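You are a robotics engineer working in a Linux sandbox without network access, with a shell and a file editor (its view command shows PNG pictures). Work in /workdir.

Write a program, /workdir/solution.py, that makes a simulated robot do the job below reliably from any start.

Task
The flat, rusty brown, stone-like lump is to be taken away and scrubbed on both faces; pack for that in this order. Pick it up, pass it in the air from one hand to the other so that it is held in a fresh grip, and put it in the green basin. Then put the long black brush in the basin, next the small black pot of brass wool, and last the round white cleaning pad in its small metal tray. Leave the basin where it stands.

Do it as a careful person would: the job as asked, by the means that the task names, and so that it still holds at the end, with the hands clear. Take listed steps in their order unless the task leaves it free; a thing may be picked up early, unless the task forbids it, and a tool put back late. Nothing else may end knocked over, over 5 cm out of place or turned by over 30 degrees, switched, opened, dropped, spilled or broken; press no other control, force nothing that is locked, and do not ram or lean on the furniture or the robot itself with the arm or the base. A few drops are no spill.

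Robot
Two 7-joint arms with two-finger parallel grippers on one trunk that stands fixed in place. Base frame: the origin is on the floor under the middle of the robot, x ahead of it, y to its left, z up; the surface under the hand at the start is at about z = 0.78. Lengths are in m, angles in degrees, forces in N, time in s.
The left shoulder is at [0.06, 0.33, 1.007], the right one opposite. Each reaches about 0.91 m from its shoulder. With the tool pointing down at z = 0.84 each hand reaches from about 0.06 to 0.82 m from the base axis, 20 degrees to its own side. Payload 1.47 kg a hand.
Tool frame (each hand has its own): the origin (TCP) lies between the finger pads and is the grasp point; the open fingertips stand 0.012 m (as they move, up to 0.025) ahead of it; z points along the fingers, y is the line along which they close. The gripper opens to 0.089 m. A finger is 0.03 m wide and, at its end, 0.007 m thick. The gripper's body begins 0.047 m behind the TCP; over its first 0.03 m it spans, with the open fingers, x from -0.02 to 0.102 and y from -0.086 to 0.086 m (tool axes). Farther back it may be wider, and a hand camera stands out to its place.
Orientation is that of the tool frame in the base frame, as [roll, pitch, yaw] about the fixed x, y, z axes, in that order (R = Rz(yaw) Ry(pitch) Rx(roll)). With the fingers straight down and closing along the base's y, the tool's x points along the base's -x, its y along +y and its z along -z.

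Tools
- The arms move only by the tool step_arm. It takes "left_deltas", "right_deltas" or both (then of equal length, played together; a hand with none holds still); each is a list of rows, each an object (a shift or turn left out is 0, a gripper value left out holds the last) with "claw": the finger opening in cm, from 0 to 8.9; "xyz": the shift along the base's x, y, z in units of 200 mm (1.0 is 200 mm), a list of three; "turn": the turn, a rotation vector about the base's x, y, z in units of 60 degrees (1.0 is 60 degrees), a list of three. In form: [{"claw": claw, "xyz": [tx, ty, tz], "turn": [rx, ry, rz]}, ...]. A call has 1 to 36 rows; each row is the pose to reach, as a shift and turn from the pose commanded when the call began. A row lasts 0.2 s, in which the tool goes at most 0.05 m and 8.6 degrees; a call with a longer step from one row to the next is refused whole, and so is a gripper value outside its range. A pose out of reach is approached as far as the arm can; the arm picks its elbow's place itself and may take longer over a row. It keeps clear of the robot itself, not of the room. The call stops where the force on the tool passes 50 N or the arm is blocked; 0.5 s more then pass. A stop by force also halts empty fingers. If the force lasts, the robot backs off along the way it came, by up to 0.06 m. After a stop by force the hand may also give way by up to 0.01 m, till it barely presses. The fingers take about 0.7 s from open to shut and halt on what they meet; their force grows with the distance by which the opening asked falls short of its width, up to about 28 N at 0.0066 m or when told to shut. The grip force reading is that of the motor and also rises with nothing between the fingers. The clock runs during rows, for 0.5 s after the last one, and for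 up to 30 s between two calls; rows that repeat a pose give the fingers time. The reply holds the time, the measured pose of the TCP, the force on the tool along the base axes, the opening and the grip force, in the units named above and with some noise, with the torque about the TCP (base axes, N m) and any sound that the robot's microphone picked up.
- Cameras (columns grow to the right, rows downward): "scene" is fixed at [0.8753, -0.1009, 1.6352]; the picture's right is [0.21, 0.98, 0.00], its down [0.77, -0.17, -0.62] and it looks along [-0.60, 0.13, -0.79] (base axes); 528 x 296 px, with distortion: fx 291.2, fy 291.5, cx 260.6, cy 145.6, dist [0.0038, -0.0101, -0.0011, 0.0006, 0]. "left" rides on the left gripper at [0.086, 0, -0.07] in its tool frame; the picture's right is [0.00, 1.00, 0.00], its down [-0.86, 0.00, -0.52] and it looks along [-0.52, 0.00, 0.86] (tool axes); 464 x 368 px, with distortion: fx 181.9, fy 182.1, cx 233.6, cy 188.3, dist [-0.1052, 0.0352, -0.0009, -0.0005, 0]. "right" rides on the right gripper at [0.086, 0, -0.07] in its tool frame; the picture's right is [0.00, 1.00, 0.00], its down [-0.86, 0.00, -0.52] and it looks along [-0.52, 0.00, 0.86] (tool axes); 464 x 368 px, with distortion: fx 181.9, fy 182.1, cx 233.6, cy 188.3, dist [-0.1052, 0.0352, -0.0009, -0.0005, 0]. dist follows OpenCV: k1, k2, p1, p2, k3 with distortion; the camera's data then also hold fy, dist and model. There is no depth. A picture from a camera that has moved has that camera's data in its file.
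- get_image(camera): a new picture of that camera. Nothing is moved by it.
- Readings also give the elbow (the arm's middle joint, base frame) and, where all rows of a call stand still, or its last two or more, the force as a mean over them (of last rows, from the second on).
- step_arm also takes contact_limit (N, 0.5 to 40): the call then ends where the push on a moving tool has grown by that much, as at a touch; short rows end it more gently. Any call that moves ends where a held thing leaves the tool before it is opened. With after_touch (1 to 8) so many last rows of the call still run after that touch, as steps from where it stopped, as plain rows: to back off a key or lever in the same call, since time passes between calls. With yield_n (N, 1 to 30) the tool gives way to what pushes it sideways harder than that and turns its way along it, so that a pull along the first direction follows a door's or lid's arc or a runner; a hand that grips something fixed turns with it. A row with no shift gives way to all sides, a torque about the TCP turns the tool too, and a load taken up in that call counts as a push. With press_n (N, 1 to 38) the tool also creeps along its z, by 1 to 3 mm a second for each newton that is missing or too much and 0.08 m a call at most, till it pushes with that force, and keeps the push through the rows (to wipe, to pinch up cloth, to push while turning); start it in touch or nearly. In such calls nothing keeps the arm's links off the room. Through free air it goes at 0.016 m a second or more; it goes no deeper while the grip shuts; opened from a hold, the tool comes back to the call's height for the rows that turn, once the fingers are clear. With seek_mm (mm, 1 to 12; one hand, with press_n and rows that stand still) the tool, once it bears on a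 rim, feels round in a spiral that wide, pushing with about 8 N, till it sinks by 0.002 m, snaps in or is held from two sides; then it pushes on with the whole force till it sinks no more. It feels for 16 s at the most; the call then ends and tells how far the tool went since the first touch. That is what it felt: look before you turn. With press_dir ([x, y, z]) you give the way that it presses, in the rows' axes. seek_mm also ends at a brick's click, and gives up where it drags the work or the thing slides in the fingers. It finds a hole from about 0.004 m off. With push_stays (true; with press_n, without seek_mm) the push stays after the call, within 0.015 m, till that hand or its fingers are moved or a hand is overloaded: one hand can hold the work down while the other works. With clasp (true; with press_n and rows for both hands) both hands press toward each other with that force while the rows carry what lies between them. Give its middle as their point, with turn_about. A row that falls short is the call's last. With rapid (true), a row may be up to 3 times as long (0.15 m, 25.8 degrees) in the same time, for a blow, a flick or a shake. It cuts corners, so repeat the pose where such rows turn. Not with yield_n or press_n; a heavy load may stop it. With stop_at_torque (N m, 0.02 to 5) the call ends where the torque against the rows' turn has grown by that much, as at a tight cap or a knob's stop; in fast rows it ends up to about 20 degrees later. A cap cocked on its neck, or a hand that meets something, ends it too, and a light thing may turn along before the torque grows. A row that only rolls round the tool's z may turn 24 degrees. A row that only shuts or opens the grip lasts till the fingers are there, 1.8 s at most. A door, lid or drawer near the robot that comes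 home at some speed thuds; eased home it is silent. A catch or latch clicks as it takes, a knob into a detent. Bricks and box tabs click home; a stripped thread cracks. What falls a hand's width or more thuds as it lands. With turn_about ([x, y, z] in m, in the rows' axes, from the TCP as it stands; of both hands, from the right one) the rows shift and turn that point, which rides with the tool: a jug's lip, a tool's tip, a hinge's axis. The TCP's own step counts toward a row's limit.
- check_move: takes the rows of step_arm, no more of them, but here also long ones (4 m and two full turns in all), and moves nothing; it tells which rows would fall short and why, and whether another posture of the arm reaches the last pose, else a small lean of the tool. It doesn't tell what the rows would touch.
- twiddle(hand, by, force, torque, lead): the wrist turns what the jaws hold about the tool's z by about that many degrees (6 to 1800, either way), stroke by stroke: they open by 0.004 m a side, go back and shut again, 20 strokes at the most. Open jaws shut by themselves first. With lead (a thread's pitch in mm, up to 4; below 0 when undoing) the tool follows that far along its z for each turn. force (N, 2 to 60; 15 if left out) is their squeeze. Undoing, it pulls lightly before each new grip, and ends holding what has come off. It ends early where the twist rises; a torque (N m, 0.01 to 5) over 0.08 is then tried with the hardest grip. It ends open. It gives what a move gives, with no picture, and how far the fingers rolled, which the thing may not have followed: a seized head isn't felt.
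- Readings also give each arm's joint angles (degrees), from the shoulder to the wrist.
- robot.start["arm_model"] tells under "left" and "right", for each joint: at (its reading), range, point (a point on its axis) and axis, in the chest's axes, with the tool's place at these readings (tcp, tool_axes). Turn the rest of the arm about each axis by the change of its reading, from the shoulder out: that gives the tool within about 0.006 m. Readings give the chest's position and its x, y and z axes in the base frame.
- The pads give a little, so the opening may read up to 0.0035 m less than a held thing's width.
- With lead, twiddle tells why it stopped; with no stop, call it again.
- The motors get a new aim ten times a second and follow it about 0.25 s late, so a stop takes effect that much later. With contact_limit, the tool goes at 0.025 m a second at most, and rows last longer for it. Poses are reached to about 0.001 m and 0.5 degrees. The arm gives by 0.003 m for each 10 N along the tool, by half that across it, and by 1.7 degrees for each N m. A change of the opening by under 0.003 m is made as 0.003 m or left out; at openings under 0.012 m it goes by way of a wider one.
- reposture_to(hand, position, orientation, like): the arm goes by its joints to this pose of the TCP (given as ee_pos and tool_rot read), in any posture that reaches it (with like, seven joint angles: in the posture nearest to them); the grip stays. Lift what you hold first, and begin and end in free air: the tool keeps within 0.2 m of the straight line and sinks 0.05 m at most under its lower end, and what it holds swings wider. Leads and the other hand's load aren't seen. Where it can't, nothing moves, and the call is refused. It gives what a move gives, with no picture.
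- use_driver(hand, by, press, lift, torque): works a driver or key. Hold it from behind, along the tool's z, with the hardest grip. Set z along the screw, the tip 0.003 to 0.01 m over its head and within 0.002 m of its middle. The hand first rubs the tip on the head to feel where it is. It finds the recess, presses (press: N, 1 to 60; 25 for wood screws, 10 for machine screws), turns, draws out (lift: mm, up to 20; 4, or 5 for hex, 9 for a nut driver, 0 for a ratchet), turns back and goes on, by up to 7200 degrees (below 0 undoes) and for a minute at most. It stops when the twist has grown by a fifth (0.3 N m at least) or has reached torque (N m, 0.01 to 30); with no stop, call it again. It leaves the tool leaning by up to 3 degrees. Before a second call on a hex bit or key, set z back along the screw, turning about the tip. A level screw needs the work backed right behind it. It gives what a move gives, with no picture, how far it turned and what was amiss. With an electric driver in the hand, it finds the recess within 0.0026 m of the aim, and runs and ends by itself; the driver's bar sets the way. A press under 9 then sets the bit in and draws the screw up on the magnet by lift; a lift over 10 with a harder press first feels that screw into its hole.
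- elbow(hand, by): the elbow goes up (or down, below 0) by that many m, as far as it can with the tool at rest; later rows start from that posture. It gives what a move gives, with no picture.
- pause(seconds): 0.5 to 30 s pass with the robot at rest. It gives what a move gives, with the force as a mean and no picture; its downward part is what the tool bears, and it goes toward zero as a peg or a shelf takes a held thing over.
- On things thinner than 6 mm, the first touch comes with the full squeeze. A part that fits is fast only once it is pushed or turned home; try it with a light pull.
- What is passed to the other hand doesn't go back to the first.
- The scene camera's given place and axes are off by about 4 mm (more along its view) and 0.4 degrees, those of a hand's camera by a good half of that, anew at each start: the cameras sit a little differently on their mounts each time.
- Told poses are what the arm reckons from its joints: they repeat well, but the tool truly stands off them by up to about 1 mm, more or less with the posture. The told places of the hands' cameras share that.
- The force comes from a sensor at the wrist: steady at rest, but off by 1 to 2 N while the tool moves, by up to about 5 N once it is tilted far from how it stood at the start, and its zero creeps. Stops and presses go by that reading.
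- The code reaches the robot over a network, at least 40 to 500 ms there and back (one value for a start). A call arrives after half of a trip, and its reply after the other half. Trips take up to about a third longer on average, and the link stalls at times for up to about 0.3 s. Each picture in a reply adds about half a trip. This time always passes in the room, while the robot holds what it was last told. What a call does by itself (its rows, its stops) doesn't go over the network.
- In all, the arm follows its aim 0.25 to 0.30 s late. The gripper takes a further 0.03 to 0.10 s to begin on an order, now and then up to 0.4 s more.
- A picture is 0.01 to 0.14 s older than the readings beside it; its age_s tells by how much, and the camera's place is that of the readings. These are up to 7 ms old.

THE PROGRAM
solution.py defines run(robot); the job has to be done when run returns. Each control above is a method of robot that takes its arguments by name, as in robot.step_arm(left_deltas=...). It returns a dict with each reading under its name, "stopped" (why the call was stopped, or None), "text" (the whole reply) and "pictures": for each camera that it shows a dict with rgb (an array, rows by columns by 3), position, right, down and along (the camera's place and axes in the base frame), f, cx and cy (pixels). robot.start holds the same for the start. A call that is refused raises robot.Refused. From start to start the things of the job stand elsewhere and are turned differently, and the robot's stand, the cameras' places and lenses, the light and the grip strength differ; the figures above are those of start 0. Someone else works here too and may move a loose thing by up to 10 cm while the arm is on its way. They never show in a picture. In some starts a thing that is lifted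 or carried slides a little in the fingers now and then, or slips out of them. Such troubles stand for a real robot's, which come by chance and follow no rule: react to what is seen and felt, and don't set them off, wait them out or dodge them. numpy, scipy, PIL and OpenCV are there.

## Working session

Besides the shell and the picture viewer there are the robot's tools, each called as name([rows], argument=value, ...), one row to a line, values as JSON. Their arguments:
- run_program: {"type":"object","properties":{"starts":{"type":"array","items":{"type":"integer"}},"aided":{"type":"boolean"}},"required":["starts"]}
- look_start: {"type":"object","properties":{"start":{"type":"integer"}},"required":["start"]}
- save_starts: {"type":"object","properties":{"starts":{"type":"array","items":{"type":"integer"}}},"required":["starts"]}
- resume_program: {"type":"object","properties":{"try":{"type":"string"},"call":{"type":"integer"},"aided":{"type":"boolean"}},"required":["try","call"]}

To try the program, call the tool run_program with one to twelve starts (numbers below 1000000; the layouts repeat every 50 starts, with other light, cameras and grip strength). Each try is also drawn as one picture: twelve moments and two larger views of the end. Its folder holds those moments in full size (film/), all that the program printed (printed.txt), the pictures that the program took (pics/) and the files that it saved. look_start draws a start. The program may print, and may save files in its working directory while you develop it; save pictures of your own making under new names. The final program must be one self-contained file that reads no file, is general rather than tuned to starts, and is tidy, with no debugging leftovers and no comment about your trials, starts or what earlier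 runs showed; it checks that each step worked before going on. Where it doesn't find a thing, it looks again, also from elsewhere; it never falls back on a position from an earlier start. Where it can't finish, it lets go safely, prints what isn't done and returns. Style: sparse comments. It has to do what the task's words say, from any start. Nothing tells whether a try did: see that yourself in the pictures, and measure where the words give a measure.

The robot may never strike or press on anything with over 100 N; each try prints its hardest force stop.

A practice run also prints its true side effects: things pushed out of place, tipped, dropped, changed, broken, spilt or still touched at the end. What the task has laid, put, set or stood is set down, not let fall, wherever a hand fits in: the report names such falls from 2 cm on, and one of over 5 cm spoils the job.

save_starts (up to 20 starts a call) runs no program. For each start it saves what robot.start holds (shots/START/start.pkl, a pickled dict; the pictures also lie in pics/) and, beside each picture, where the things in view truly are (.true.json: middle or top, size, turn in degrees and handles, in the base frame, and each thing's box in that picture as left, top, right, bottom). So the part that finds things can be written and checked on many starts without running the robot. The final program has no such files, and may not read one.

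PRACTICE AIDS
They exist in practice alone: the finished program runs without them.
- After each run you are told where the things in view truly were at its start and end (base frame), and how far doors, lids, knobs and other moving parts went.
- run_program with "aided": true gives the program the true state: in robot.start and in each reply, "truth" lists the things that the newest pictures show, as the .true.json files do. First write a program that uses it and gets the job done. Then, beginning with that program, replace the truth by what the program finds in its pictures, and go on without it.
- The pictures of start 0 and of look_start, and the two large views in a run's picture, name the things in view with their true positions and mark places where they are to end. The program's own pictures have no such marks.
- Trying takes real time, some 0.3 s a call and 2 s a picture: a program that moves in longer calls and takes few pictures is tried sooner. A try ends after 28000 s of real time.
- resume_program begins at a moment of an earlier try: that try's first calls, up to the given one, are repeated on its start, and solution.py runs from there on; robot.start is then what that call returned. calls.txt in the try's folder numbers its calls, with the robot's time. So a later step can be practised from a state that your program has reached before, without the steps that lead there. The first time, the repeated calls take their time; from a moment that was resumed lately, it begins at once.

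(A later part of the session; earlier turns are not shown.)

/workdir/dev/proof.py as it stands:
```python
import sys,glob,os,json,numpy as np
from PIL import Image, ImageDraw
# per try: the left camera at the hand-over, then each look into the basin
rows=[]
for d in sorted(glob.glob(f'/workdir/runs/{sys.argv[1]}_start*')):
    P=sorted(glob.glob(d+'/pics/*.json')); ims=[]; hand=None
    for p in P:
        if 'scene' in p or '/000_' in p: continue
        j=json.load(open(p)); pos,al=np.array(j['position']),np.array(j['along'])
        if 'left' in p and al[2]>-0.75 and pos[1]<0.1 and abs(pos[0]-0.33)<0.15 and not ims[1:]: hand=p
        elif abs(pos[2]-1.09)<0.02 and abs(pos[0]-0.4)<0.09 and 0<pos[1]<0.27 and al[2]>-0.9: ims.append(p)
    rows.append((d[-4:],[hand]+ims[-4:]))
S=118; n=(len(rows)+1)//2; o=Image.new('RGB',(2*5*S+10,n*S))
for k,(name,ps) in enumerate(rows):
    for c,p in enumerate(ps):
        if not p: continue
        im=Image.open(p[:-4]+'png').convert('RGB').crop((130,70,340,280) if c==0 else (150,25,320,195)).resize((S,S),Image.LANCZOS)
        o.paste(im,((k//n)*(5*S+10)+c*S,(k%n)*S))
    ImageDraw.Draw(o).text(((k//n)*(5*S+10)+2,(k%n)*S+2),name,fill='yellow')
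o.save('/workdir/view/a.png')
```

View /workdir/view/a.png

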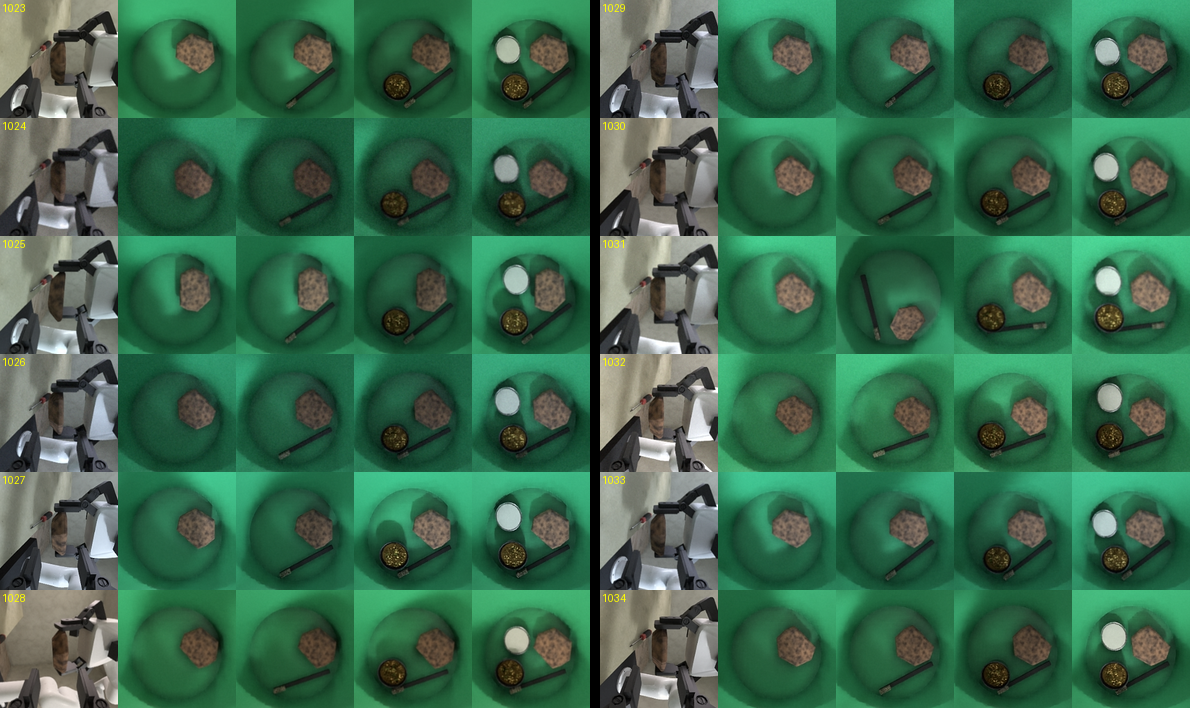

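run_program(starts=[1035,1036,1037,1038,1039,1040,1041,1042,1043,1044,1045,1046])

```text
start 1035: the program ran to its end; ended at 321 s after 129 calls; force stops 0; side effects: none; picture: runs/044_start1035/film.png
truly, at the start (base frame, m): rusty scrap iron lump middle [0.307, -0.199, 0.792], turned 54.0 degrees; basin top [0.34, 0.18, 0.784], turned 90.0 degrees; flux brush middle [0.62, 0.035, 0.789], turned 94.0 degrees; brass wool tip cleaner middle [0.54, 0.18, 0.795], turned 90.0 degrees; alcohol pad middle [0.832, 0.242, 0.787], turned 78.0 degrees; basin middle [0.34, 0.18, 0.833], turned 90.0 degrees; lid middle [0.52, -0.02, 0.798], turned 90.0 degrees; insulating tape middle [0.5, -0.115, 0.789], turned 90.0 degrees; soldering iron middle [0.573, 0.28, 0.825], turned -180.0 degrees; rosin tin middle [0.52, -0.02, 0.79], turned 90.0 degrees; soldering station middle [0.544, 0.43, 0.83], turned 90.0 degrees; solder reel middle [0.566, 0.078, 0.794], turned 70.0 degrees; soldering iron stand middle [0.58, 0.28, 0.807], turned 90.0 degrees; tube neck board middle [0.535, -0.231, 0.789], turned 90.0 degrees
truly, at the end (base frame, m): rusty scrap iron lump middle [0.344, 0.13, 0.796], turned -139.0 degrees; basin top [0.34, 0.18, 0.784], turned 90.0 degrees; flux brush middle [0.288, 0.187, 0.793], turned 82.0 degrees; brass wool tip cleaner middle [0.339, 0.23, 0.799], turned 82.0 degrees; alcohol pad middle [0.404, 0.194, 0.791], turned 90.0 degrees; cross screwdriver middle [0.23, -0.4, 0.795], turned 90.0 degrees; soldering station middle [0.544, 0.43, 0.83], turned 90.0 degrees; soldering station plug middle [0.52, 0.703, 0.88], turned 0.0 degrees; soldering station cord middle [0.514, 0.61, 0.794]; anode cap middle [0.545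, -0.395, 0.787], turned 90.0 degrees; tube screw middle [0.571, -0.632, 0.837], turned 99.0 degrees; basin middle [0.34, 0.18, 0.833], turned 90.0 degrees; degaussing lead middle [0.599, -0.506, 0.8]; temperature dial middle [0.618, 0.448, 0.813], turned to 0.0 degrees (shut 0.0, open 270.0); soldering station switch middle [0.611, 0.394, 0.814], turned to -12.0 degrees (shut -12.0, open 12.0); soldering iron middle [0.573, 0.28, 0.825], turned -180.0 degrees
truly, parts that move: temperature dial turns from 0 (shut) to 270 (open) degrees: 0 at the start, 0 to 0 on the way, 0 at the end; soldering station switch turns from -12 (shut) to 12 (open) degrees: -12 at the start, -12 to -12 on the way, -12 at the end
the pot of brass wool slipped from the left hand; fetching it again
All four things are in the basin.

start 1036: the program ran to its end; ended at 265 s after 111 calls; force stops 0; side effects: none; picture: runs/044_start1036/film.png
truly, at the start (base frame, m): rusty scrap iron lump middle [0.414, -0.365, 0.792], turned 22.0 degrees; basin top [0.34, 0.13, 0.784], turned 90.0 degrees; flux brush middle [0.62, -0.015, 0.789], turned 94.0 degrees; brass wool tip cleaner middle [0.561, 0.136, 0.795], turned 176.0 degrees; alcohol pad middle [0.664, 0.151, 0.787], turned 88.0 degrees; basin middle [0.34, 0.13, 0.833], turned 90.0 degrees; insulating tape middle [0.5, -0.165, 0.789], turned 90.0 degrees; lid middle [0.52, -0.07, 0.798], turned 90.0 degrees; tube neck board middle [0.535, -0.281, 0.789], turned 90.0 degrees; rosin tin middle [0.52, -0.07, 0.79], turned 90.0 degrees; soldering iron middle [0.573, 0.23, 0.825], turned -180.0 degrees; soldering station middle [0.544, 0.38, 0.83], turned 90.0 degrees; solder reel middle [0.566, 0.028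, 0.794], turned 70.0 degrees; soldering iron stand middle [0.58, 0.23, 0.807], turned 90.0 degrees
truly, at the end (base frame, m): rusty scrap iron lump middle [0.345, 0.08, 0.796], turned -141.0 degrees; basin top [0.34, 0.13, 0.784], turned 90.0 degrees; flux brush middle [0.291, 0.133, 0.793], turned 84.0 degrees; brass wool tip cleaner middle [0.338, 0.179, 0.799], turned -169.0 degrees; alcohol pad middle [0.41, 0.143, 0.791], turned -48.0 degrees; cross screwdriver middle [0.23, -0.45, 0.795], turned 90.0 degrees; soldering station plug middle [0.52, 0.653, 0.88], turned 0.0 degrees; soldering station middle [0.544, 0.38, 0.83], turned 90.0 degrees; soldering station cord middle [0.514, 0.56, 0.794]; anode cap middle [0.545, -0.445, 0.787], turned 90.0 degrees; degaussing lead middle [0.599, -0.556, 0.8]; tube screw middle [0.571, -0.682, 0.837], turned 99.0 degrees; temperature dial middle [0.618, 0.398, 0.813], turned to 0.0 degrees (shut 0.0, open 270.0); tube neck board middle [0.535, -0.281, 0.789], turned 90.0 degrees; soldering station switch middle [0.611, 0.344, 0.814], turned to -12.0 degrees (shut -12.0, open 12.0); basin middle [0.34, 0.13, 0.833], turned 90.0 degrees
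truly, parts that move: temperature dial turns from 0 (shut) to 270 (open) degrees: 0 at the start, 0 to 0 on the way, 0 at the end; soldering station switch turns from -12 (shut) to 12 (open) degrees: -12 at the start, -12 to -12 on the way, -12 at the end
All four things are in the basin.

start 1037: the program ran to its end; ended at 300 s after 121 calls; force stops 0; side effects: none; picture: runs/044_start1037/film.png
truly, at the start (base frame, m): rusty scrap iron lump middle [0.283, -0.252, 0.792], turned 172.0 degrees; basin top [0.34, 0.13, 0.784], turned 90.0 degrees; flux brush middle [0.62, -0.015, 0.789], turned 94.0 degrees; brass wool tip cleaner middle [0.54, 0.13, 0.795], turned 90.0 degrees; alcohol pad middle [0.625, 0.14, 0.787], turned 90.0 degrees; basin middle [0.34, 0.13, 0.833], turned 90.0 degrees; lid middle [0.52, -0.07, 0.798], turned 90.0 degrees; insulating tape middle [0.5, -0.165, 0.789], turned 90.0 degrees; rosin tin middle [0.52, -0.07, 0.79], turned 90.0 degrees; tube neck board middle [0.535, -0.281, 0.789], turned 90.0 degrees; solder reel middle [0.566, 0.027, 0.794], turned 70.0 degrees; soldering iron middle [0.573, 0.23, 0.825], turned -180.0 degrees
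truly, at the end (base frame, m): rusty scrap iron lump middle [0.343, 0.077, 0.796], turned 30.0 degrees; basin top [0.34, 0.13, 0.784], turned 90.0 degrees; flux brush middle [0.288, 0.135, 0.793], turned 84.0 degrees; brass wool tip cleaner middle [0.339, 0.179, 0.799], turned 63.0 degrees; alcohol pad middle [0.408, 0.143, 0.791], turned -26.0 degrees; cross screwdriver middle [0.23, -0.45, 0.795], turned 90.0 degrees; soldering station middle [0.544, 0.38, 0.83], turned 90.0 degrees; soldering station cord middle [0.514, 0.56, 0.794]; anode cap middle [0.545, -0.445, 0.787], turned 90.0 degrees; degaussing lead middle [0.599, -0.556, 0.8]; tube neck board middle [0.535, -0.281, 0.789], turned 90.0 degrees; basin middle [0.34, 0.13, 0.833], turned 90.0 degrees
truly, parts that move: soldering station switch turns from -12 (shut) to 12 (open) degrees: -12 at the start, -12 to -12 on the way, -12 at the end; lighter lever slides from 0 (shut) to 3 (open) mm: -0 at the start, -0 to -0 on the way, -0 at the end; temperature dial turns from 0 (shut) to 270 (open) degrees: 0 at the start, 0 to 0 on the way, 0 at the end
All four things are in the basin.

start 1038: the program ran to its end; ended at 257 s after 109 calls; force stops 0; side effects: none; picture: runs/044_start1038/film.png
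truly, at the start (base frame, m): rusty scrap iron lump middle [0.236, -0.205, 0.792], turned -73.0 degrees; basin top [0.34, 0.13, 0.784], turned 90.0 degrees; flux brush middle [0.62, -0.015, 0.789], turned 94.0 degrees; brass wool tip cleaner middle [0.54, 0.13, 0.795], turned 90.0 degrees; alcohol pad middle [0.635, 0.133, 0.787], turned 118.0 degrees; lid middle [0.52, -0.07, 0.798], turned 90.0 degrees; insulating tape middle [0.5, -0.165, 0.789], turned 90.0 degrees; basin middle [0.34, 0.13, 0.833], turned 90.0 degrees; rosin tin middle [0.52, -0.07, 0.79], turned 90.0 degrees; solder reel middle [0.566, 0.028, 0.794], turned 70.0 degrees; tube neck board middle [0.535, -0.281, 0.789], turned 90.0 degrees; soldering station middle [0.544, 0.38, 0.83], turned 90.0 degrees; soldering iron middle [0.573, 0.23, 0.825], turned -180.0 degrees
truly, at the end (base frame, m): rusty scrap iron lump middle [0.343, 0.072, 0.796], turned -145.0 degrees; basin top [0.34, 0.13, 0.784], turned 90.0 degrees; flux brush middle [0.291, 0.132, 0.793], turned 84.0 degrees; brass wool tip cleaner middle [0.338, 0.179, 0.799], turned 52.0 degrees; alcohol pad middle [0.41, 0.142, 0.791], turned 3.0 degrees; cross screwdriver middle [0.23, -0.45, 0.795], turned 90.0 degrees; soldering station plug middle [0.52, 0.653, 0.88], turned 0.0 degrees; soldering station middle [0.544, 0.38, 0.83], turned 90.0 degrees; soldering station cord middle [0.514, 0.56, 0.794]; anode cap middle [0.545, -0.445, 0.787], turned 90.0 degrees; temperature dial middle [0.618, 0.398, 0.813], turned to 0.0 degrees (shut 0.0, open 270.0); tube neck board middle [0.535, -0.281, 0.789], turned 90.0 degrees; soldering station switch middle [0.611, 0.344, 0.814], turned to -12.0 degrees (shut -12.0, open 12.0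); basin middle [0.34, 0.13, 0.833], turned 90.0 degrees
truly, parts that move: temperature dial turns from 0 (shut) to 270 (open) degrees: 0 at the start, 0 to 0 on the way, 0 at the end; soldering station switch turns from -12 (shut) to 12 (open) degrees: -12 at the start, -12 to -12 on the way, -12 at the end
All four things are in the basin.

start 1039: the program ran to its end; ended at 281 s after 115 calls; force stops 0; side effects: none; picture: runs/044_start1039/film.png
truly, at the start (base frame, m): rusty scrap iron lump middle [0.289, -0.134, 0.792], turned -87.0 degrees; basin top [0.34, 0.13, 0.784], turned 90.0 degrees; flux brush middle [0.62, -0.015, 0.789], turned 94.0 degrees; brass wool tip cleaner middle [0.62, 0.128, 0.795], turned -74.0 degrees; alcohol pad middle [0.86, 0.178, 0.787], turned 147.0 degrees; insulating tape middle [0.5, -0.165, 0.789], turned 90.0 degrees; lid middle [0.52, -0.07, 0.798], turned 90.0 degrees; rosin tin middle [0.52, -0.07, 0.79], turned 90.0 degrees; basin middle [0.34, 0.13, 0.833], turned 90.0 degrees; tube neck board middle [0.535, -0.281, 0.789], turned 90.0 degrees; solder reel middle [0.566, 0.028, 0.794], turned 70.0 degrees
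truly, at the end (base frame, m): rusty scrap iron lump middle [0.342, 0.082, 0.796], turned -142.0 degrees; basin top [0.34, 0.13, 0.784], turned 90.0 degrees; flux brush middle [0.288, 0.134, 0.793], turned 85.0 degrees; brass wool tip cleaner middle [0.338, 0.179, 0.799], turned -59.0 degrees; alcohol pad middle [0.403, 0.141, 0.791], turned 161.0 degrees; cross screwdriver middle [0.23, -0.45, 0.795], turned 90.0 degrees; soldering station plug middle [0.52, 0.653, 0.88], turned 0.0 degrees; soldering station middle [0.544, 0.38, 0.83], turned 90.0 degrees; soldering station cord middle [0.514, 0.56, 0.794]; anode cap middle [0.545, -0.445, 0.787], turned 90.0 degrees; degaussing lead middle [0.599, -0.556, 0.8]; temperature dial middle [0.618, 0.398, 0.813], turned to 0.0 degrees (shut 0.0, open 270.0); tube neck board middle [0.535, -0.281, 0.789], turned 90.0 degrees; soldering station switch middle [0.611, 0.344, 0.814], turned to -12.0 degrees (shut -12.0, open 12.0); basin middle [0.34, 0.13, 0.833], turned 90.0 degrees
truly, parts that move: temperature dial turns from 0 (shut) to 270 (open) degrees: 0 at the start, 0 to 0 on the way, 0 at the end; soldering station switch turns from -12 (shut) to 12 (open) degrees: -12 at the start, -12 to -12 on the way, -12 at the end
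All four things are in the basin.

start 1040: the program ran to its end; ended at 282 s after 112 calls; force stops 0; side effects: none; picture: runs/044_start1040/film.png
truly, at the start (base frame, m): rusty scrap iron lump middle [0.308, -0.089, 0.792], turned -157.0 degrees; basin top [0.34, 0.18, 0.784], turned 90.0 degrees; flux brush middle [0.62, 0.035, 0.789], turned 94.0 degrees; brass wool tip cleaner middle [0.54, 0.18, 0.795], turned 90.0 degrees; alcohol pad middle [0.645, 0.167, 0.787], turned -94.0 degrees; basin middle [0.34, 0.18, 0.833], turned 90.0 degrees; lid middle [0.52, -0.02, 0.798], turned 90.0 degrees; insulating tape middle [0.5, -0.115, 0.789], turned 90.0 degrees; rosin tin middle [0.52, -0.02, 0.79], turned 90.0 degrees; tube neck board middle [0.535, -0.231, 0.789], turned 90.0 degrees; solder reel middle [0.566, 0.077, 0.794], turned 70.0 degrees; soldering iron middle [0.573, 0.28, 0.825], turned -180.0 degrees; thick cable offcut middle [0.678, -0.092, 0.784]; capacitor discharger middle [0.677, 0.031, 0.787], turned 102.0 degrees; soldering station middle [0.544, 0.43, 0.83], turned 90.0 degrees; small circuit board middle [0.687, -0.163, 0.79], turned 111.0 degrees
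truly, at the end (base frame, m): rusty scrap iron lump middle [0.341, 0.132, 0.796], turned 38.0 degrees; basin top [0.34, 0.18, 0.784], turned 90.0 degrees; flux brush middle [0.29, 0.189, 0.793], turned 82.0 degrees; brass wool tip cleaner middle [0.344, 0.229, 0.799], turned 72.0 degrees; alcohol pad middle [0.411, 0.192, 0.791], turned 116.0 degrees; cross screwdriver middle [0.23, -0.4, 0.795], turned 90.0 degrees; soldering station middle [0.544, 0.43, 0.83], turned 90.0 degrees; soldering station plug middle [0.52, 0.703, 0.88], turned 0.0 degrees; soldering station cord middle [0.514, 0.61, 0.794]; anode cap middle [0.545, -0.395, 0.787], turned 90.0 degrees; basin middle [0.34, 0.18, 0.833], turned 90.0 degrees; temperature dial middle [0.619, 0.448, 0.813], turned to 0.0 degrees (shut 0.0, open 270.0); soldering station switch middle [0.611, 0.394, 0.814], turned to -12.0 degrees (shut -12.0, open 12.0); soldering iron middle [0.573, 0.28, 0.825], turned -180.0 degrees; tube neck board middle [0.535, -0.231, 0.789], turned 90.0 degrees
truly, parts that move: temperature dial turns from 0 (shut) to 270 (open) degrees: 0 at the start, 0 to 0 on the way, 0 at the end; soldering station switch turns from -12 (shut) to 12 (open) degrees: -12 at the start, -12 to -12 on the way, -12 at the end; lighter lever slides from 0 (shut) to 3 (open) mm: -0 at the start, -0 to -0 on the way, -0 at the end
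All four things are in the basin.

start 1041: the program ran to its end; ended at 433 s after 164 calls; force stops 0; side effects: none; picture: runs/044_start1041/film.png
truly, at the start (base frame, m): rusty scrap iron lump middle [0.323, -0.183, 0.792], turned 115.0 degrees; basin top [0.34, 0.13, 0.784], turned 90.0 degrees; flux brush middle [0.376, -0.073, 0.789], turned -162.0 degrees; brass wool tip cleaner middle [0.54, 0.13, 0.795], turned 90.0 degrees; alcohol pad middle [0.629, 0.123, 0.787], turned 83.0 degrees; basin middle [0.34, 0.13, 0.833], turned 90.0 degrees; soldering iron middle [0.573, 0.23, 0.825], turned -180.0 degrees; soldering station middle [0.544, 0.38, 0.83], turned 90.0 degrees; insulating tape middle [0.5, -0.165, 0.789], turned 90.0 degrees; lid middle [0.52, -0.07, 0.798], turned 90.0 degrees; rosin tin middle [0.52, -0.07, 0.79], turned 90.0 degrees; soldering iron stand middle [0.58, 0.23, 0.807], turned 90.0 degrees
truly, at the end (base frame, m): rusty scrap iron lump middle [0.348, 0.027, 0.796], turned 17.0 degrees; basin top [0.343, 0.105, 0.784], turned 85.0 degrees; flux brush middle [0.296, 0.109, 0.793], turned 81.0 degrees; brass wool tip cleaner middle [0.346, 0.153, 0.799], turned 31.0 degrees; alcohol pad middle [0.392, 0.106, 0.791], turned 36.0 degrees; cross screwdriver middle [0.23, -0.45, 0.795], turned 90.0 degrees; soldering station plug middle [0.52, 0.653, 0.88], turned 0.0 degrees; soldering station middle [0.544, 0.38, 0.83], turned 90.0 degrees; soldering station cord middle [0.514, 0.56, 0.794]; anode cap middle [0.545, -0.445, 0.787], turned 90.0 degrees; temperature dial middle [0.618, 0.398, 0.813], turned to 0.0 degrees (shut 0.0, open 270.0); tube neck board middle [0.535, -0.281, 0.789],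 turned 90.0 degrees; soldering station switch middle [0.611, 0.344, 0.814], turned to -12.0 degrees (shut -12.0, open 12.0)
truly, parts that move: temperature dial turns from 0 (shut) to 270 (open) degrees: 0 at the start, 0 to 0 on the way, 0 at the end; soldering station switch turns from -12 (shut) to 12 (open) degrees: -12 at the start, -12 to -12 on the way, -12 at the end
the cleaning pad slipped from the left hand; fetching it again
the cleaning pad slipped from the left hand; fetching it again
All four things are in the basin.

start 1042: the program ran to its end; ended at 372 s after 140 calls; force stops 0; side effects: none; picture: runs/044_start1042/film.png
truly, at the start (base frame, m): rusty scrap iron lump middle [0.261, -0.123, 0.792], turned 146.0 degrees; basin top [0.34, 0.13, 0.784], turned 90.0 degrees; flux brush middle [0.342, -0.224, 0.789], turned -162.0 degrees; brass wool tip cleaner middle [0.54, 0.13, 0.795], turned 90.0 degrees; alcohol pad middle [0.834, 0.159, 0.787], turned 147.0 degrees; basin middle [0.34, 0.13, 0.833], turned 90.0 degrees; soldering iron middle [0.573, 0.23, 0.825], turned -180.0 degrees; soldering station middle [0.544, 0.38, 0.83], turned 90.0 degrees; insulating tape middle [0.5, -0.165, 0.789], turned 90.0 degrees; soldering iron stand middle [0.58, 0.23, 0.807], turned 90.0 degrees; lid middle [0.52, -0.07, 0.798], turned 90.0 degrees; rosin tin middle [0.52, -0.07, 0.79], turned 90.0 degrees; tube neck board middle [0.535, -0.281, 0.789], turned 90.0 degrees; solder reel middle [0.566, 0.028, 0.794], turned 70.0 degrees; temperature dial middle [0.618, 0.398, 0.813], turned to 0.0 degrees (shut 0.0, open 270.0)
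truly, at the end (base frame, m): rusty scrap iron lump middle [0.338, 0.076, 0.796], turned -28.0 degrees; basin top [0.34, 0.13, 0.784], turned 90.0 degrees; flux brush middle [0.292, 0.143, 0.793], turned 74.0 degrees; brass wool tip cleaner middle [0.346, 0.18, 0.799], turned 42.0 degrees; alcohol pad middle [0.402, 0.143, 0.791], turned 142.0 degrees; cross screwdriver middle [0.23, -0.45, 0.795], turned 90.0 degrees; soldering station plug middle [0.52, 0.653, 0.88], turned 0.0 degrees; soldering station middle [0.544, 0.38, 0.83], turned 90.0 degrees; soldering station cord middle [0.514, 0.56, 0.794]; anode cap middle [0.545, -0.445, 0.787], turned 90.0 degrees; temperature dial middle [0.618, 0.398, 0.813], turned to 0.0 degrees (shut 0.0, open 270.0); tube neck board middle [0.535, -0.281, 0.789], turned 90.0 degrees; basin middle [0.34, 0.13, 0.833], turned 90.0 degrees
truly, parts that move: temperature dial turns from 0 (shut) to 270 (open) degrees: 0 at the start, 0 to 0 on the way, 0 at the end; soldering station switch turns from -12 (shut) to 12 (open) degrees: -12 at the start, -12 to -12 on the way, -12 at the end
the cleaning pad slipped from the left hand; fetching it again
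All four things are in the basin.

start 1043: the program ran to its end; ended at 327 s after 148 calls; force stops 0; side effects: none; picture: runs/044_start1043/film.png
truly, at the start (base frame, m): rusty scrap iron lump middle [0.367, -0.142, 0.792], turned -174.0 degrees; basin top [0.34, 0.13, 0.784], turned 90.0 degrees; flux brush middle [0.62, -0.015, 0.789], turned 94.0 degrees; brass wool tip cleaner middle [0.54, 0.13, 0.795], turned 90.0 degrees; alcohol pad middle [0.652, 0.147, 0.787], turned -170.0 degrees; basin middle [0.34, 0.13, 0.833], turned 90.0 degrees; insulating tape middle [0.5, -0.165, 0.789], turned 90.0 degrees; soldering iron middle [0.573, 0.23, 0.825], turned -180.0 degrees; lid middle [0.52, -0.07, 0.798], turned 90.0 degrees; rosin tin middle [0.52, -0.07, 0.79], turned 90.0 degrees; soldering station middle [0.544, 0.38, 0.83], turned 90.0 degrees; soldering iron stand middle [0.58, 0.23, 0.807], turned 90.0 degrees; solder reel middle [0.566, 0.028, 0.794], turned 70.0 degrees; tube neck board middle [0.535, -0.281, 0.789], turned 90.0 degrees; soldering station switch middle [0.611, 0.344, 0.814], turned to -12.0 degrees (shut -12.0, open 12.0)
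truly, at the end (base frame, m): rusty scrap iron lump middle [0.341, 0.078, 0.796], turned 36.0 degrees; basin top [0.34, 0.13, 0.784], turned 90.0 degrees; flux brush middle [0.287, 0.132, 0.793], turned 84.0 degrees; brass wool tip cleaner middle [0.34, 0.179, 0.799], turned 88.0 degrees; alcohol pad middle [0.41, 0.143, 0.791], turned 66.0 degrees; cross screwdriver middle [0.23, -0.45, 0.795], turned 90.0 degrees; soldering station plug middle [0.52, 0.653, 0.88], turned 0.0 degrees; soldering station middle [0.544, 0.38, 0.83], turned 90.0 degrees; soldering station cord middle [0.514, 0.56, 0.794]; anode cap middle [0.545, -0.445, 0.787], turned 90.0 degrees; degaussing lead middle [0.599, -0.556, 0.8]; temperature dial middle [0.618, 0.398, 0.813], turned to 0.0 degrees (shut 0.0, open 270.0); tube neck board middle [0.535, -0.281, 0.789], turned 90.0 degrees; soldering station switch middle [0.611, 0.344, 0.814], turned to -12.0 degrees (shut -12.0, open 12.0); basin middle [0.34, 0.13, 0.833], turned 90.0 degrees
truly, parts that move: soldering station switch turns from -12 (shut) to 12 (open) degrees: -12 at the start, -12 to -12 on the way, -12 at the end; temperature dial turns from 0 (shut) to 270 (open) degrees: 0 at the start, 0 to 0 on the way, 0 at the end; lighter lever slides from 0 (shut) to 3 (open) mm: -0 at the start, -0 to -0 on the way, -0 at the end
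the pot of brass wool slipped from the left hand; fetching it again
the cleaning pad slipped from the left hand; fetching it again
All four things are in the basin.

start 1044: the program ran to its end; ended at 434 s after 151 calls; force stops 0; side effects: none; picture: runs/044_start1044/film.png
truly, at the start (base frame, m): rusty scrap iron lump middle [0.425, -0.091, 0.792], turned 86.0 degrees; basin top [0.39, 0.13, 0.784], turned 90.0 degrees; flux brush middle [0.67, -0.015, 0.789], turned 94.0 degrees; brass wool tip cleaner middle [0.655, 0.139, 0.795], turned 23.0 degrees; alcohol pad middle [0.914, 0.135, 0.787], turned -3.0 degrees; basin middle [0.39, 0.13, 0.833], turned 90.0 degrees; soldering station middle [0.594, 0.38, 0.83], turned 90.0 degrees; soldering iron middle [0.623, 0.23, 0.825], turned -180.0 degrees; lid middle [0.57, -0.07, 0.798], turned 90.0 degrees
truly, at the end (base frame, m): rusty scrap iron lump middle [0.391, 0.076, 0.796], turned 34.0 degrees; basin top [0.39, 0.13, 0.784], turned 90.0 degrees; flux brush middle [0.342, 0.134, 0.793], turned 79.0 degrees; brass wool tip cleaner middle [0.392, 0.175, 0.799], turned 48.0 degrees; alcohol pad middle [0.458, 0.143, 0.791], turned 135.0 degrees; cross screwdriver middle [0.28, -0.45, 0.795], turned 90.0 degrees; soldering station plug middle [0.57, 0.653, 0.88], turned 0.0 degrees; soldering station middle [0.594, 0.38, 0.83], turned 90.0 degrees; soldering station cord middle [0.564, 0.56, 0.794]; basin middle [0.39, 0.13, 0.833], turned 90.0 degrees; tube neck board middle [0.585, -0.281, 0.789], turned 90.0 degrees
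truly, parts that move: soldering station switch turns from -12 (shut) to 12 (open) degrees: -12 at the start, -12 to -12 on the way, -12 at the end; temperature dial turns from 0 (shut) to 270 (open) degrees: 0 at the start, 0 to 0 on the way, 0 at the end; lighter lever slides from 0 (shut) to 3 (open) mm: -0 at the start, -0 to -0 on the way, -0 at the end
the rusty lump slipped from the right hand; fetching it again
All four things are in the basin.

start 1045: the program ran to its end; ended at 292 s after 114 calls; force stops 0; side effects: none; picture: runs/044_start1045/film.png
truly, at the start (base frame, m): rusty scrap iron lump middle [0.425, -0.325, 0.792], turned -180.0 degrees; basin top [0.39, 0.13, 0.784], turned 90.0 degrees; flux brush middle [0.67, -0.015, 0.789], turned 94.0 degrees; brass wool tip cleaner middle [0.59, 0.13, 0.795], turned 90.0 degrees; alcohol pad middle [0.672, 0.119, 0.787], turned -95.0 degrees; basin middle [0.39, 0.13, 0.833], turned 90.0 degrees; insulating tape middle [0.55, -0.165, 0.789], turned 90.0 degrees; lid middle [0.57, -0.07, 0.798], turned 90.0 degrees; rosin tin middle [0.57, -0.07, 0.79], turned 90.0 degrees; tube neck board middle [0.585, -0.281, 0.789], turned 90.0 degrees; solder reel middle [0.616, 0.028, 0.794], turned 70.0 degrees
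truly, at the end (base frame, m): rusty scrap iron lump middle [0.39, 0.082, 0.796], turned 37.0 degrees; basin top [0.39, 0.13, 0.784], turned 90.0 degrees; flux brush middle [0.335, 0.136, 0.793], turned 78.0 degrees; brass wool tip cleaner middle [0.389, 0.178, 0.799], turned 42.0 degrees; alcohol pad middle [0.458, 0.143, 0.791], turned 122.0 degrees; cross screwdriver middle [0.28, -0.45, 0.795], turned 90.0 degrees; soldering station plug middle [0.57, 0.653, 0.88], turned 0.0 degrees; soldering station middle [0.594, 0.38, 0.83], turned 90.0 degrees; soldering station cord middle [0.564, 0.56, 0.794]; anode cap middle [0.595, -0.445, 0.787], turned 90.0 degrees; basin middle [0.39, 0.13, 0.833], turned 90.0 degrees; tube neck board middle [0.585, -0.281, 0.789], turned 90.0 degrees
truly, parts that move: soldering station switch turns from -12 (shut) to 12 (open) degrees: -12 at the start, -12 to -12 on the way, -12 at the end; temperature dial turns from 0 (shut) to 270 (open) degrees: 0 at the start, 0 to 0 on the way, 0 at the end
All four things are in the basin.

start 1046: the program ran to its end; ended at 307 s after 114 calls; force stops 0; side effects: none; picture: runs/044_start1046/film.png
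truly, at the start (base frame, m): rusty scrap iron lump middle [0.287, -0.135, 0.792], turned -170.0 degrees; basin top [0.39, 0.13, 0.784], turned 90.0 degrees; flux brush middle [0.67, -0.015, 0.789], turned 94.0 degrees; brass wool tip cleaner middle [0.59, 0.13, 0.795], turned 90.0 degrees; alcohol pad middle [0.675, 0.14, 0.787], turned 90.0 degrees; basin middle [0.39, 0.13, 0.833], turned 90.0 degrees; soldering station middle [0.594, 0.38, 0.83], turned 90.0 degrees; soldering iron middle [0.623, 0.23, 0.825], turned -180.0 degrees; soldering iron stand middle [0.63, 0.23, 0.807], turned 90.0 degrees; lid middle [0.57, -0.07, 0.798], turned 90.0 degrees; soldering station switch middle [0.661, 0.344, 0.814], turned to -12.0 degrees (shut -12.0, open 12.0); insulating tape middle [0.55, -0.165, 0.789], turned 90.0 degrees; temperature dial middle [0.669, 0.398, 0.813], turned to 0.0 degrees (shut 0.0, open 270.0)
truly, at the end (base frame, m): rusty scrap iron lump middle [0.388, 0.08, 0.796], turned -25.0 degrees; basin top [0.39, 0.13, 0.784], turned 90.0 degrees; flux brush middle [0.339, 0.141, 0.793], turned 78.0 degrees; brass wool tip cleaner middle [0.396, 0.18, 0.799], turned 36.0 degrees; alcohol pad middle [0.458, 0.143, 0.791], turned -35.0 degrees; cross screwdriver middle [0.28, -0.45, 0.795], turned 90.0 degrees; soldering station plug middle [0.57, 0.653, 0.88], turned 0.0 degrees; soldering station middle [0.594, 0.38, 0.83], turned 90.0 degrees; soldering station cord middle [0.564, 0.56, 0.794]; anode cap middle [0.595, -0.445, 0.787], turned 90.0 degrees; basin middle [0.39, 0.13, 0.833], turned 90.0 degrees; tube neck board middle [0.585, -0.281, 0.789], turned 90.0 degrees
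truly, parts that move: soldering station switch turns from -12 (shut) to 12 (open) degrees: -12 at the start, -12 to -12 on the way, -12 at the end; temperature dial turns from 0 (shut) to 270 (open) degrees: 0 at the start, 0 to 0 on the way, 0 at the end; lighter lever slides from 0 (shut) to 3 (open) mm: -0 at the start, -0 to -0 on the way, -0 at the end
All four things are in the basin.
```

```bash
cd /workdir; ls runs | tail -15; ls runs/044_start1041; cat runs/044_start1041/printed.txt; cd dev; python proof.py 044; cmp ../solution.py final_v2.py && echo same
```

```text
043_start1032
043_start1033
043_start1034
044_start1035
044_start1036
044_start1037
044_start1038
044_start1039
044_start1040
044_start1041
044_start1042
044_start1043
044_start1044
044_start1045
044_start1046
calls.txt
film
film.png
pics
printed.txt
solution.py
the cleaning pad slipped from the left hand; fetching it again
the cleaning pad slipped from the left hand; fetching it again
All four things are in the basin.
same
```

View /workdir/view/a.png

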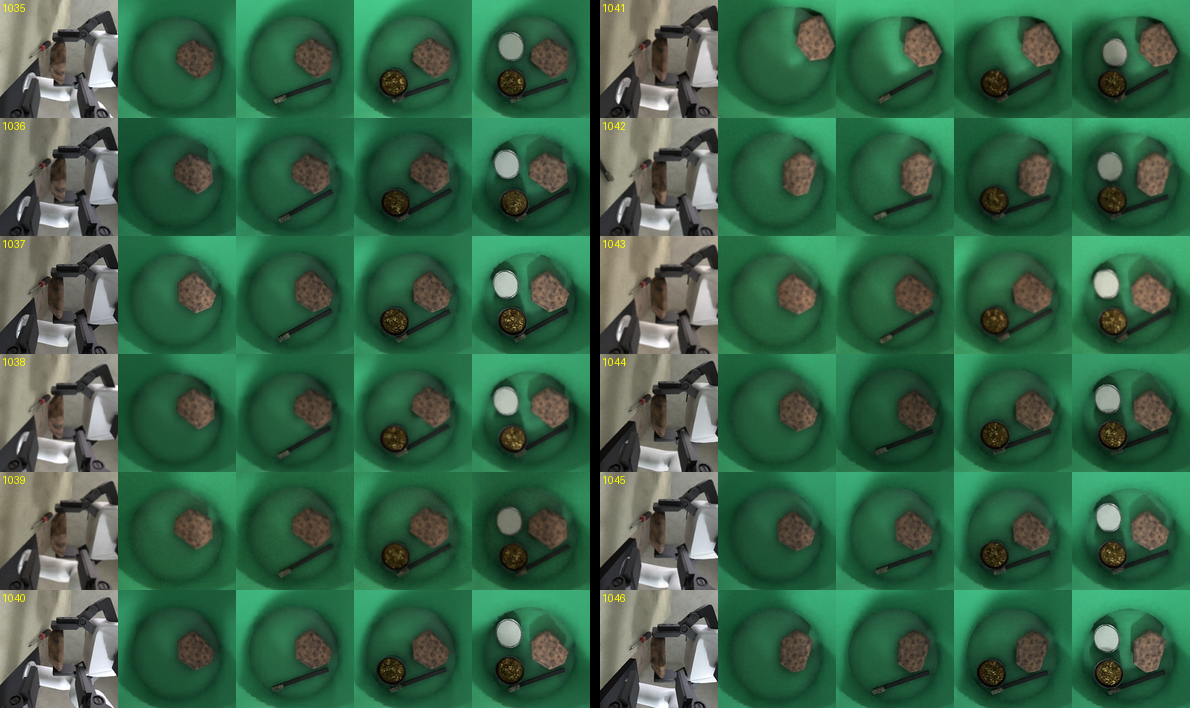

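View /workdir/runs/044_start1041/film.png

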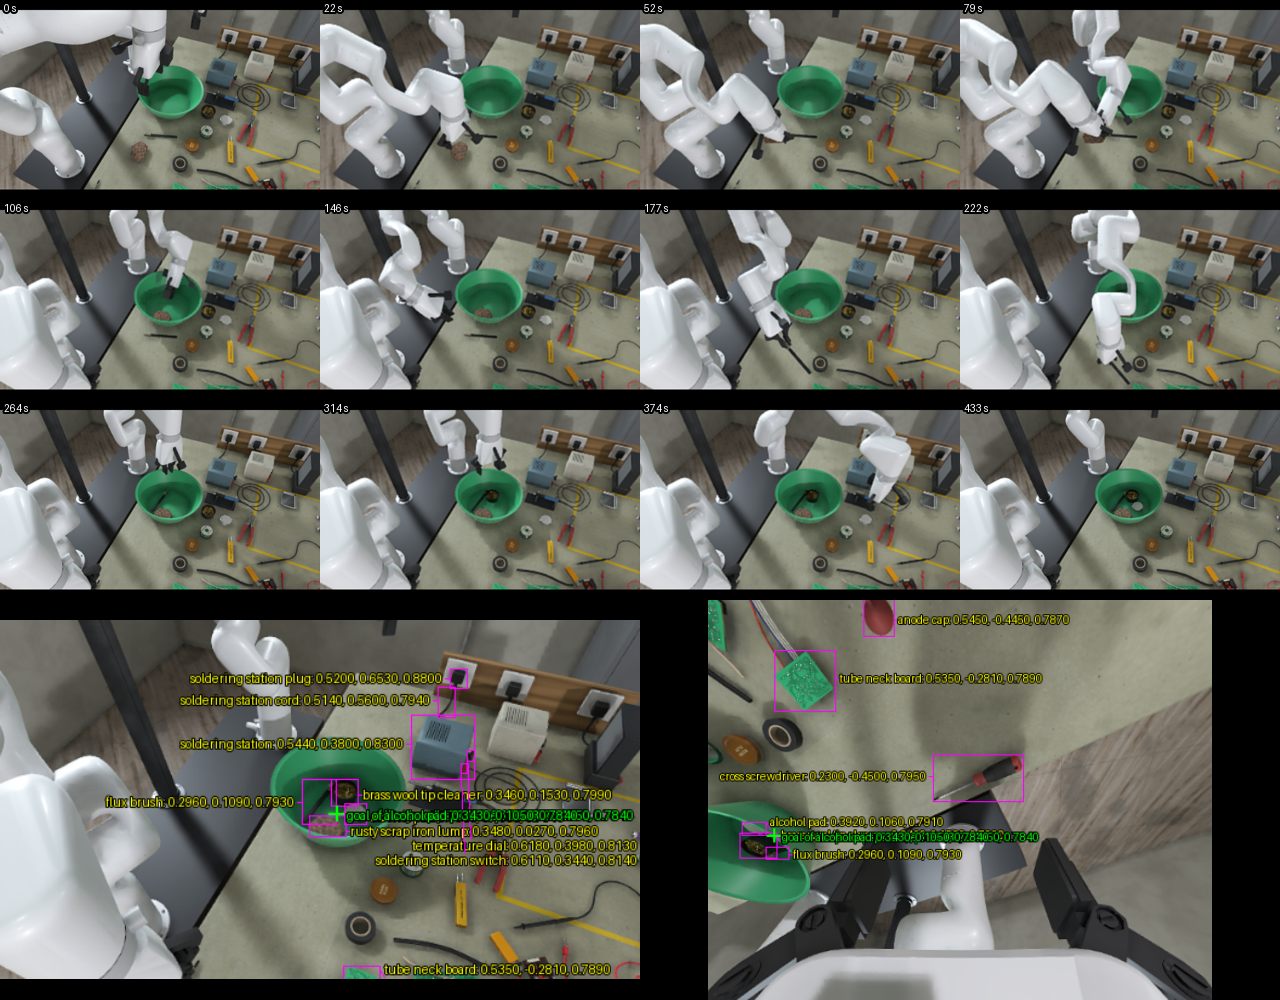

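```bash
cd /workdir; cat runs/044_start1041/calls.txt | cut -c1-200 | head -150; ls runs/044_start1041/pics | head -200 | tr '\n' ' '
```

```text
1 4.0 s reposture_to
2 7.9 s reposture_to
3 8.3 s get_image
4 12.5 s step_arm
5 13.0 s get_image
6 13.8 s get_image
7 18.5 s step_arm
8 22.1 s step_arm
9 22.7 s get_image
10 25.3 s step_arm
11 31.1 s step_arm
12 31.5 s get_image
13 34.1 s step_arm
14 37.9 s step_arm
15 39.9 s step_arm
16 41.8 s step_arm
17 43.0 s step_arm
18 46.1 s step_arm
19 51.6 s step_arm
20 53.1 s step_arm
21 57.6 s step_arm
22 61.9 s step_arm
23 64.3 s step_arm
24 64.8 s get_image
25 65.4 s get_image
26 68.0 s step_arm
27 72.7 s step_arm
28 74.3 s step_arm
29 75.5 s step_arm
30 76.8 s step_arm
31 79.0 s step_arm
32 83.3 s step_arm
33 85.3 s step_arm
34 89.2 s step_arm
35 89.7 s get_image
36 91.9 s step_arm
37 97.7 s step_arm
38 101.4 s step_arm
39 105.8 s step_arm
40 107.7 s step_arm
41 109.9 s step_arm
42 114.4 s step_arm
43 114.9 s get_image
44 118.6 s step_arm
45 119.9 s step_arm
46 120.3 s get_image
47 126.2 s step_arm
48 130.3 s step_arm
49 130.8 s get_image
50 136.6 s step_arm
51 142.4 s step_arm
52 142.8 s get_image
53 145.5 s step_arm
54 147.1 s step_arm
55 153.3 s step_arm
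56 153.7 s get_image
57 156.4 s step_arm
58 160.1 s step_arm
59 161.5 s step_arm
60 162.6 s step_arm
61 166.0 s step_arm
62 166.4 s get_image
63 172.3 s step_arm
64 177.1 s step_arm
65 181.8 s step_arm
66 186.5 s step_arm
67 187.9 s step_arm
68 190.5 s step_arm
69 195.7 s step_arm
70 199.9 s step_arm
71 200.4 s get_image
72 205.3 s step_arm
73 210.8 s step_arm
74 211.2 s get_image
75 213.9 s step_arm
76 219.2 s step_arm
77 219.6 s get_image
78 222.1 s step_arm
79 226.1 s step_arm
80 227.5 s step_arm
81 228.7 s step_arm
82 232.1 s step_arm
83 238.0 s step_arm
84 238.4 s get_image
85 240.6 s step_arm
86 245.4 s step_arm
87 250.1 s step_arm
88 254.4 s step_arm
89 255.8 s step_arm
90 258.4 s step_arm
91 262.4 s step_arm
92 262.8 s get_image
93 263.6 s get_image
94 266.9 s step_arm
95 267.3 s get_image
96 269.2 s step_arm
97 272.8 s step_arm
98 277.9 s step_arm
99 278.4 s get_image
100 280.6 s step_arm
101 284.4 s step_arm
102 286.2 s step_arm
103 287.4 s step_arm
104 290.2 s step_arm
105 295.3 s step_arm
106 295.7 s get_image
107 298.0 s step_arm
108 302.7 s step_arm
109 307.5 s step_arm
110 308.8 s step_arm
111 311.2 s step_arm
112 313.5 s step_arm
113 314.0 s get_image
114 314.9 s get_image
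115 318.9 s step_arm
116 319.4 s get_image
117 321.1 s step_arm
118 323.1 s step_arm
119 328.7 s step_arm
120 329.1 s get_image
121 331.4 s step_arm
122 335.3 s step_arm
123 337.2 s step_arm
124 338.4 s step_arm
125 340.3 s step_arm
126 342.5 s step_arm
127 344.3 s step_arm
128 346.9 s step_arm
129 347.3 s get_image
130 350.4 s step_arm
131 350.8 s get_image
132 352.6 s step_arm
133 354.6 s step_arm
134 360.1 s step_arm
135 360.5 s get_image
136 362.8 s step_arm
137 366.6 s step_arm
138 368.4 s step_arm
139 369.6 s step_arm
140 372.3 s step_arm
141 374.1 s step_arm
142 376.6 s step_arm
143 377.0 s get_image
144 380.2 s step_arm
145 380.6 s get_image
146 382.4 s step_arm
147 384.4 s step_arm
148 390.0 s step_arm
149 390.4 s get_image
150 392.6 s step_arm
000_left.json 000_left.png 000_right.json 000_right.png 000_scene.json 000_scene.png 004_scene.json 004_scene.png 006_left.json 006_left.png 007_scene.json 007_scene.png 011_right.json 011_right.png 015_right.json 015_right.png 032_right.json 032_right.png 033_left.json 033_left.png 046_scene.json 046_scene.png 057_left.json 057_left.png 060_left.json 060_left.png 064_right.json 064_right.png 068_left.json 068_left.png 074_left.json 074_left.png 081_scene.json 081_scene.png 093_right.json 093_right.png 097_left.json 097_left.png 100_left.json 100_left.png 109_scene.json 109_scene.png 118_left.json 118_left.png 119_scene.json 119_scene.png 121_left.json 121_left.png 126_left.json 126_left.png 134_scene.json 134_scene.png 142_left.json 142_left.png 143_scene.json 143_scene.png 145_left.json 145_left.png 149_left.json 149_left.png 159_left.json 159_left.png 161_left.json 161_left.png 166_left.json 166_left.png 175_left.json 175_left.png 177_left.json 177_left.png 181_left.json 181_left.png 189_scene.json 189_scene.png 196_left.json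 196_left.png 
```

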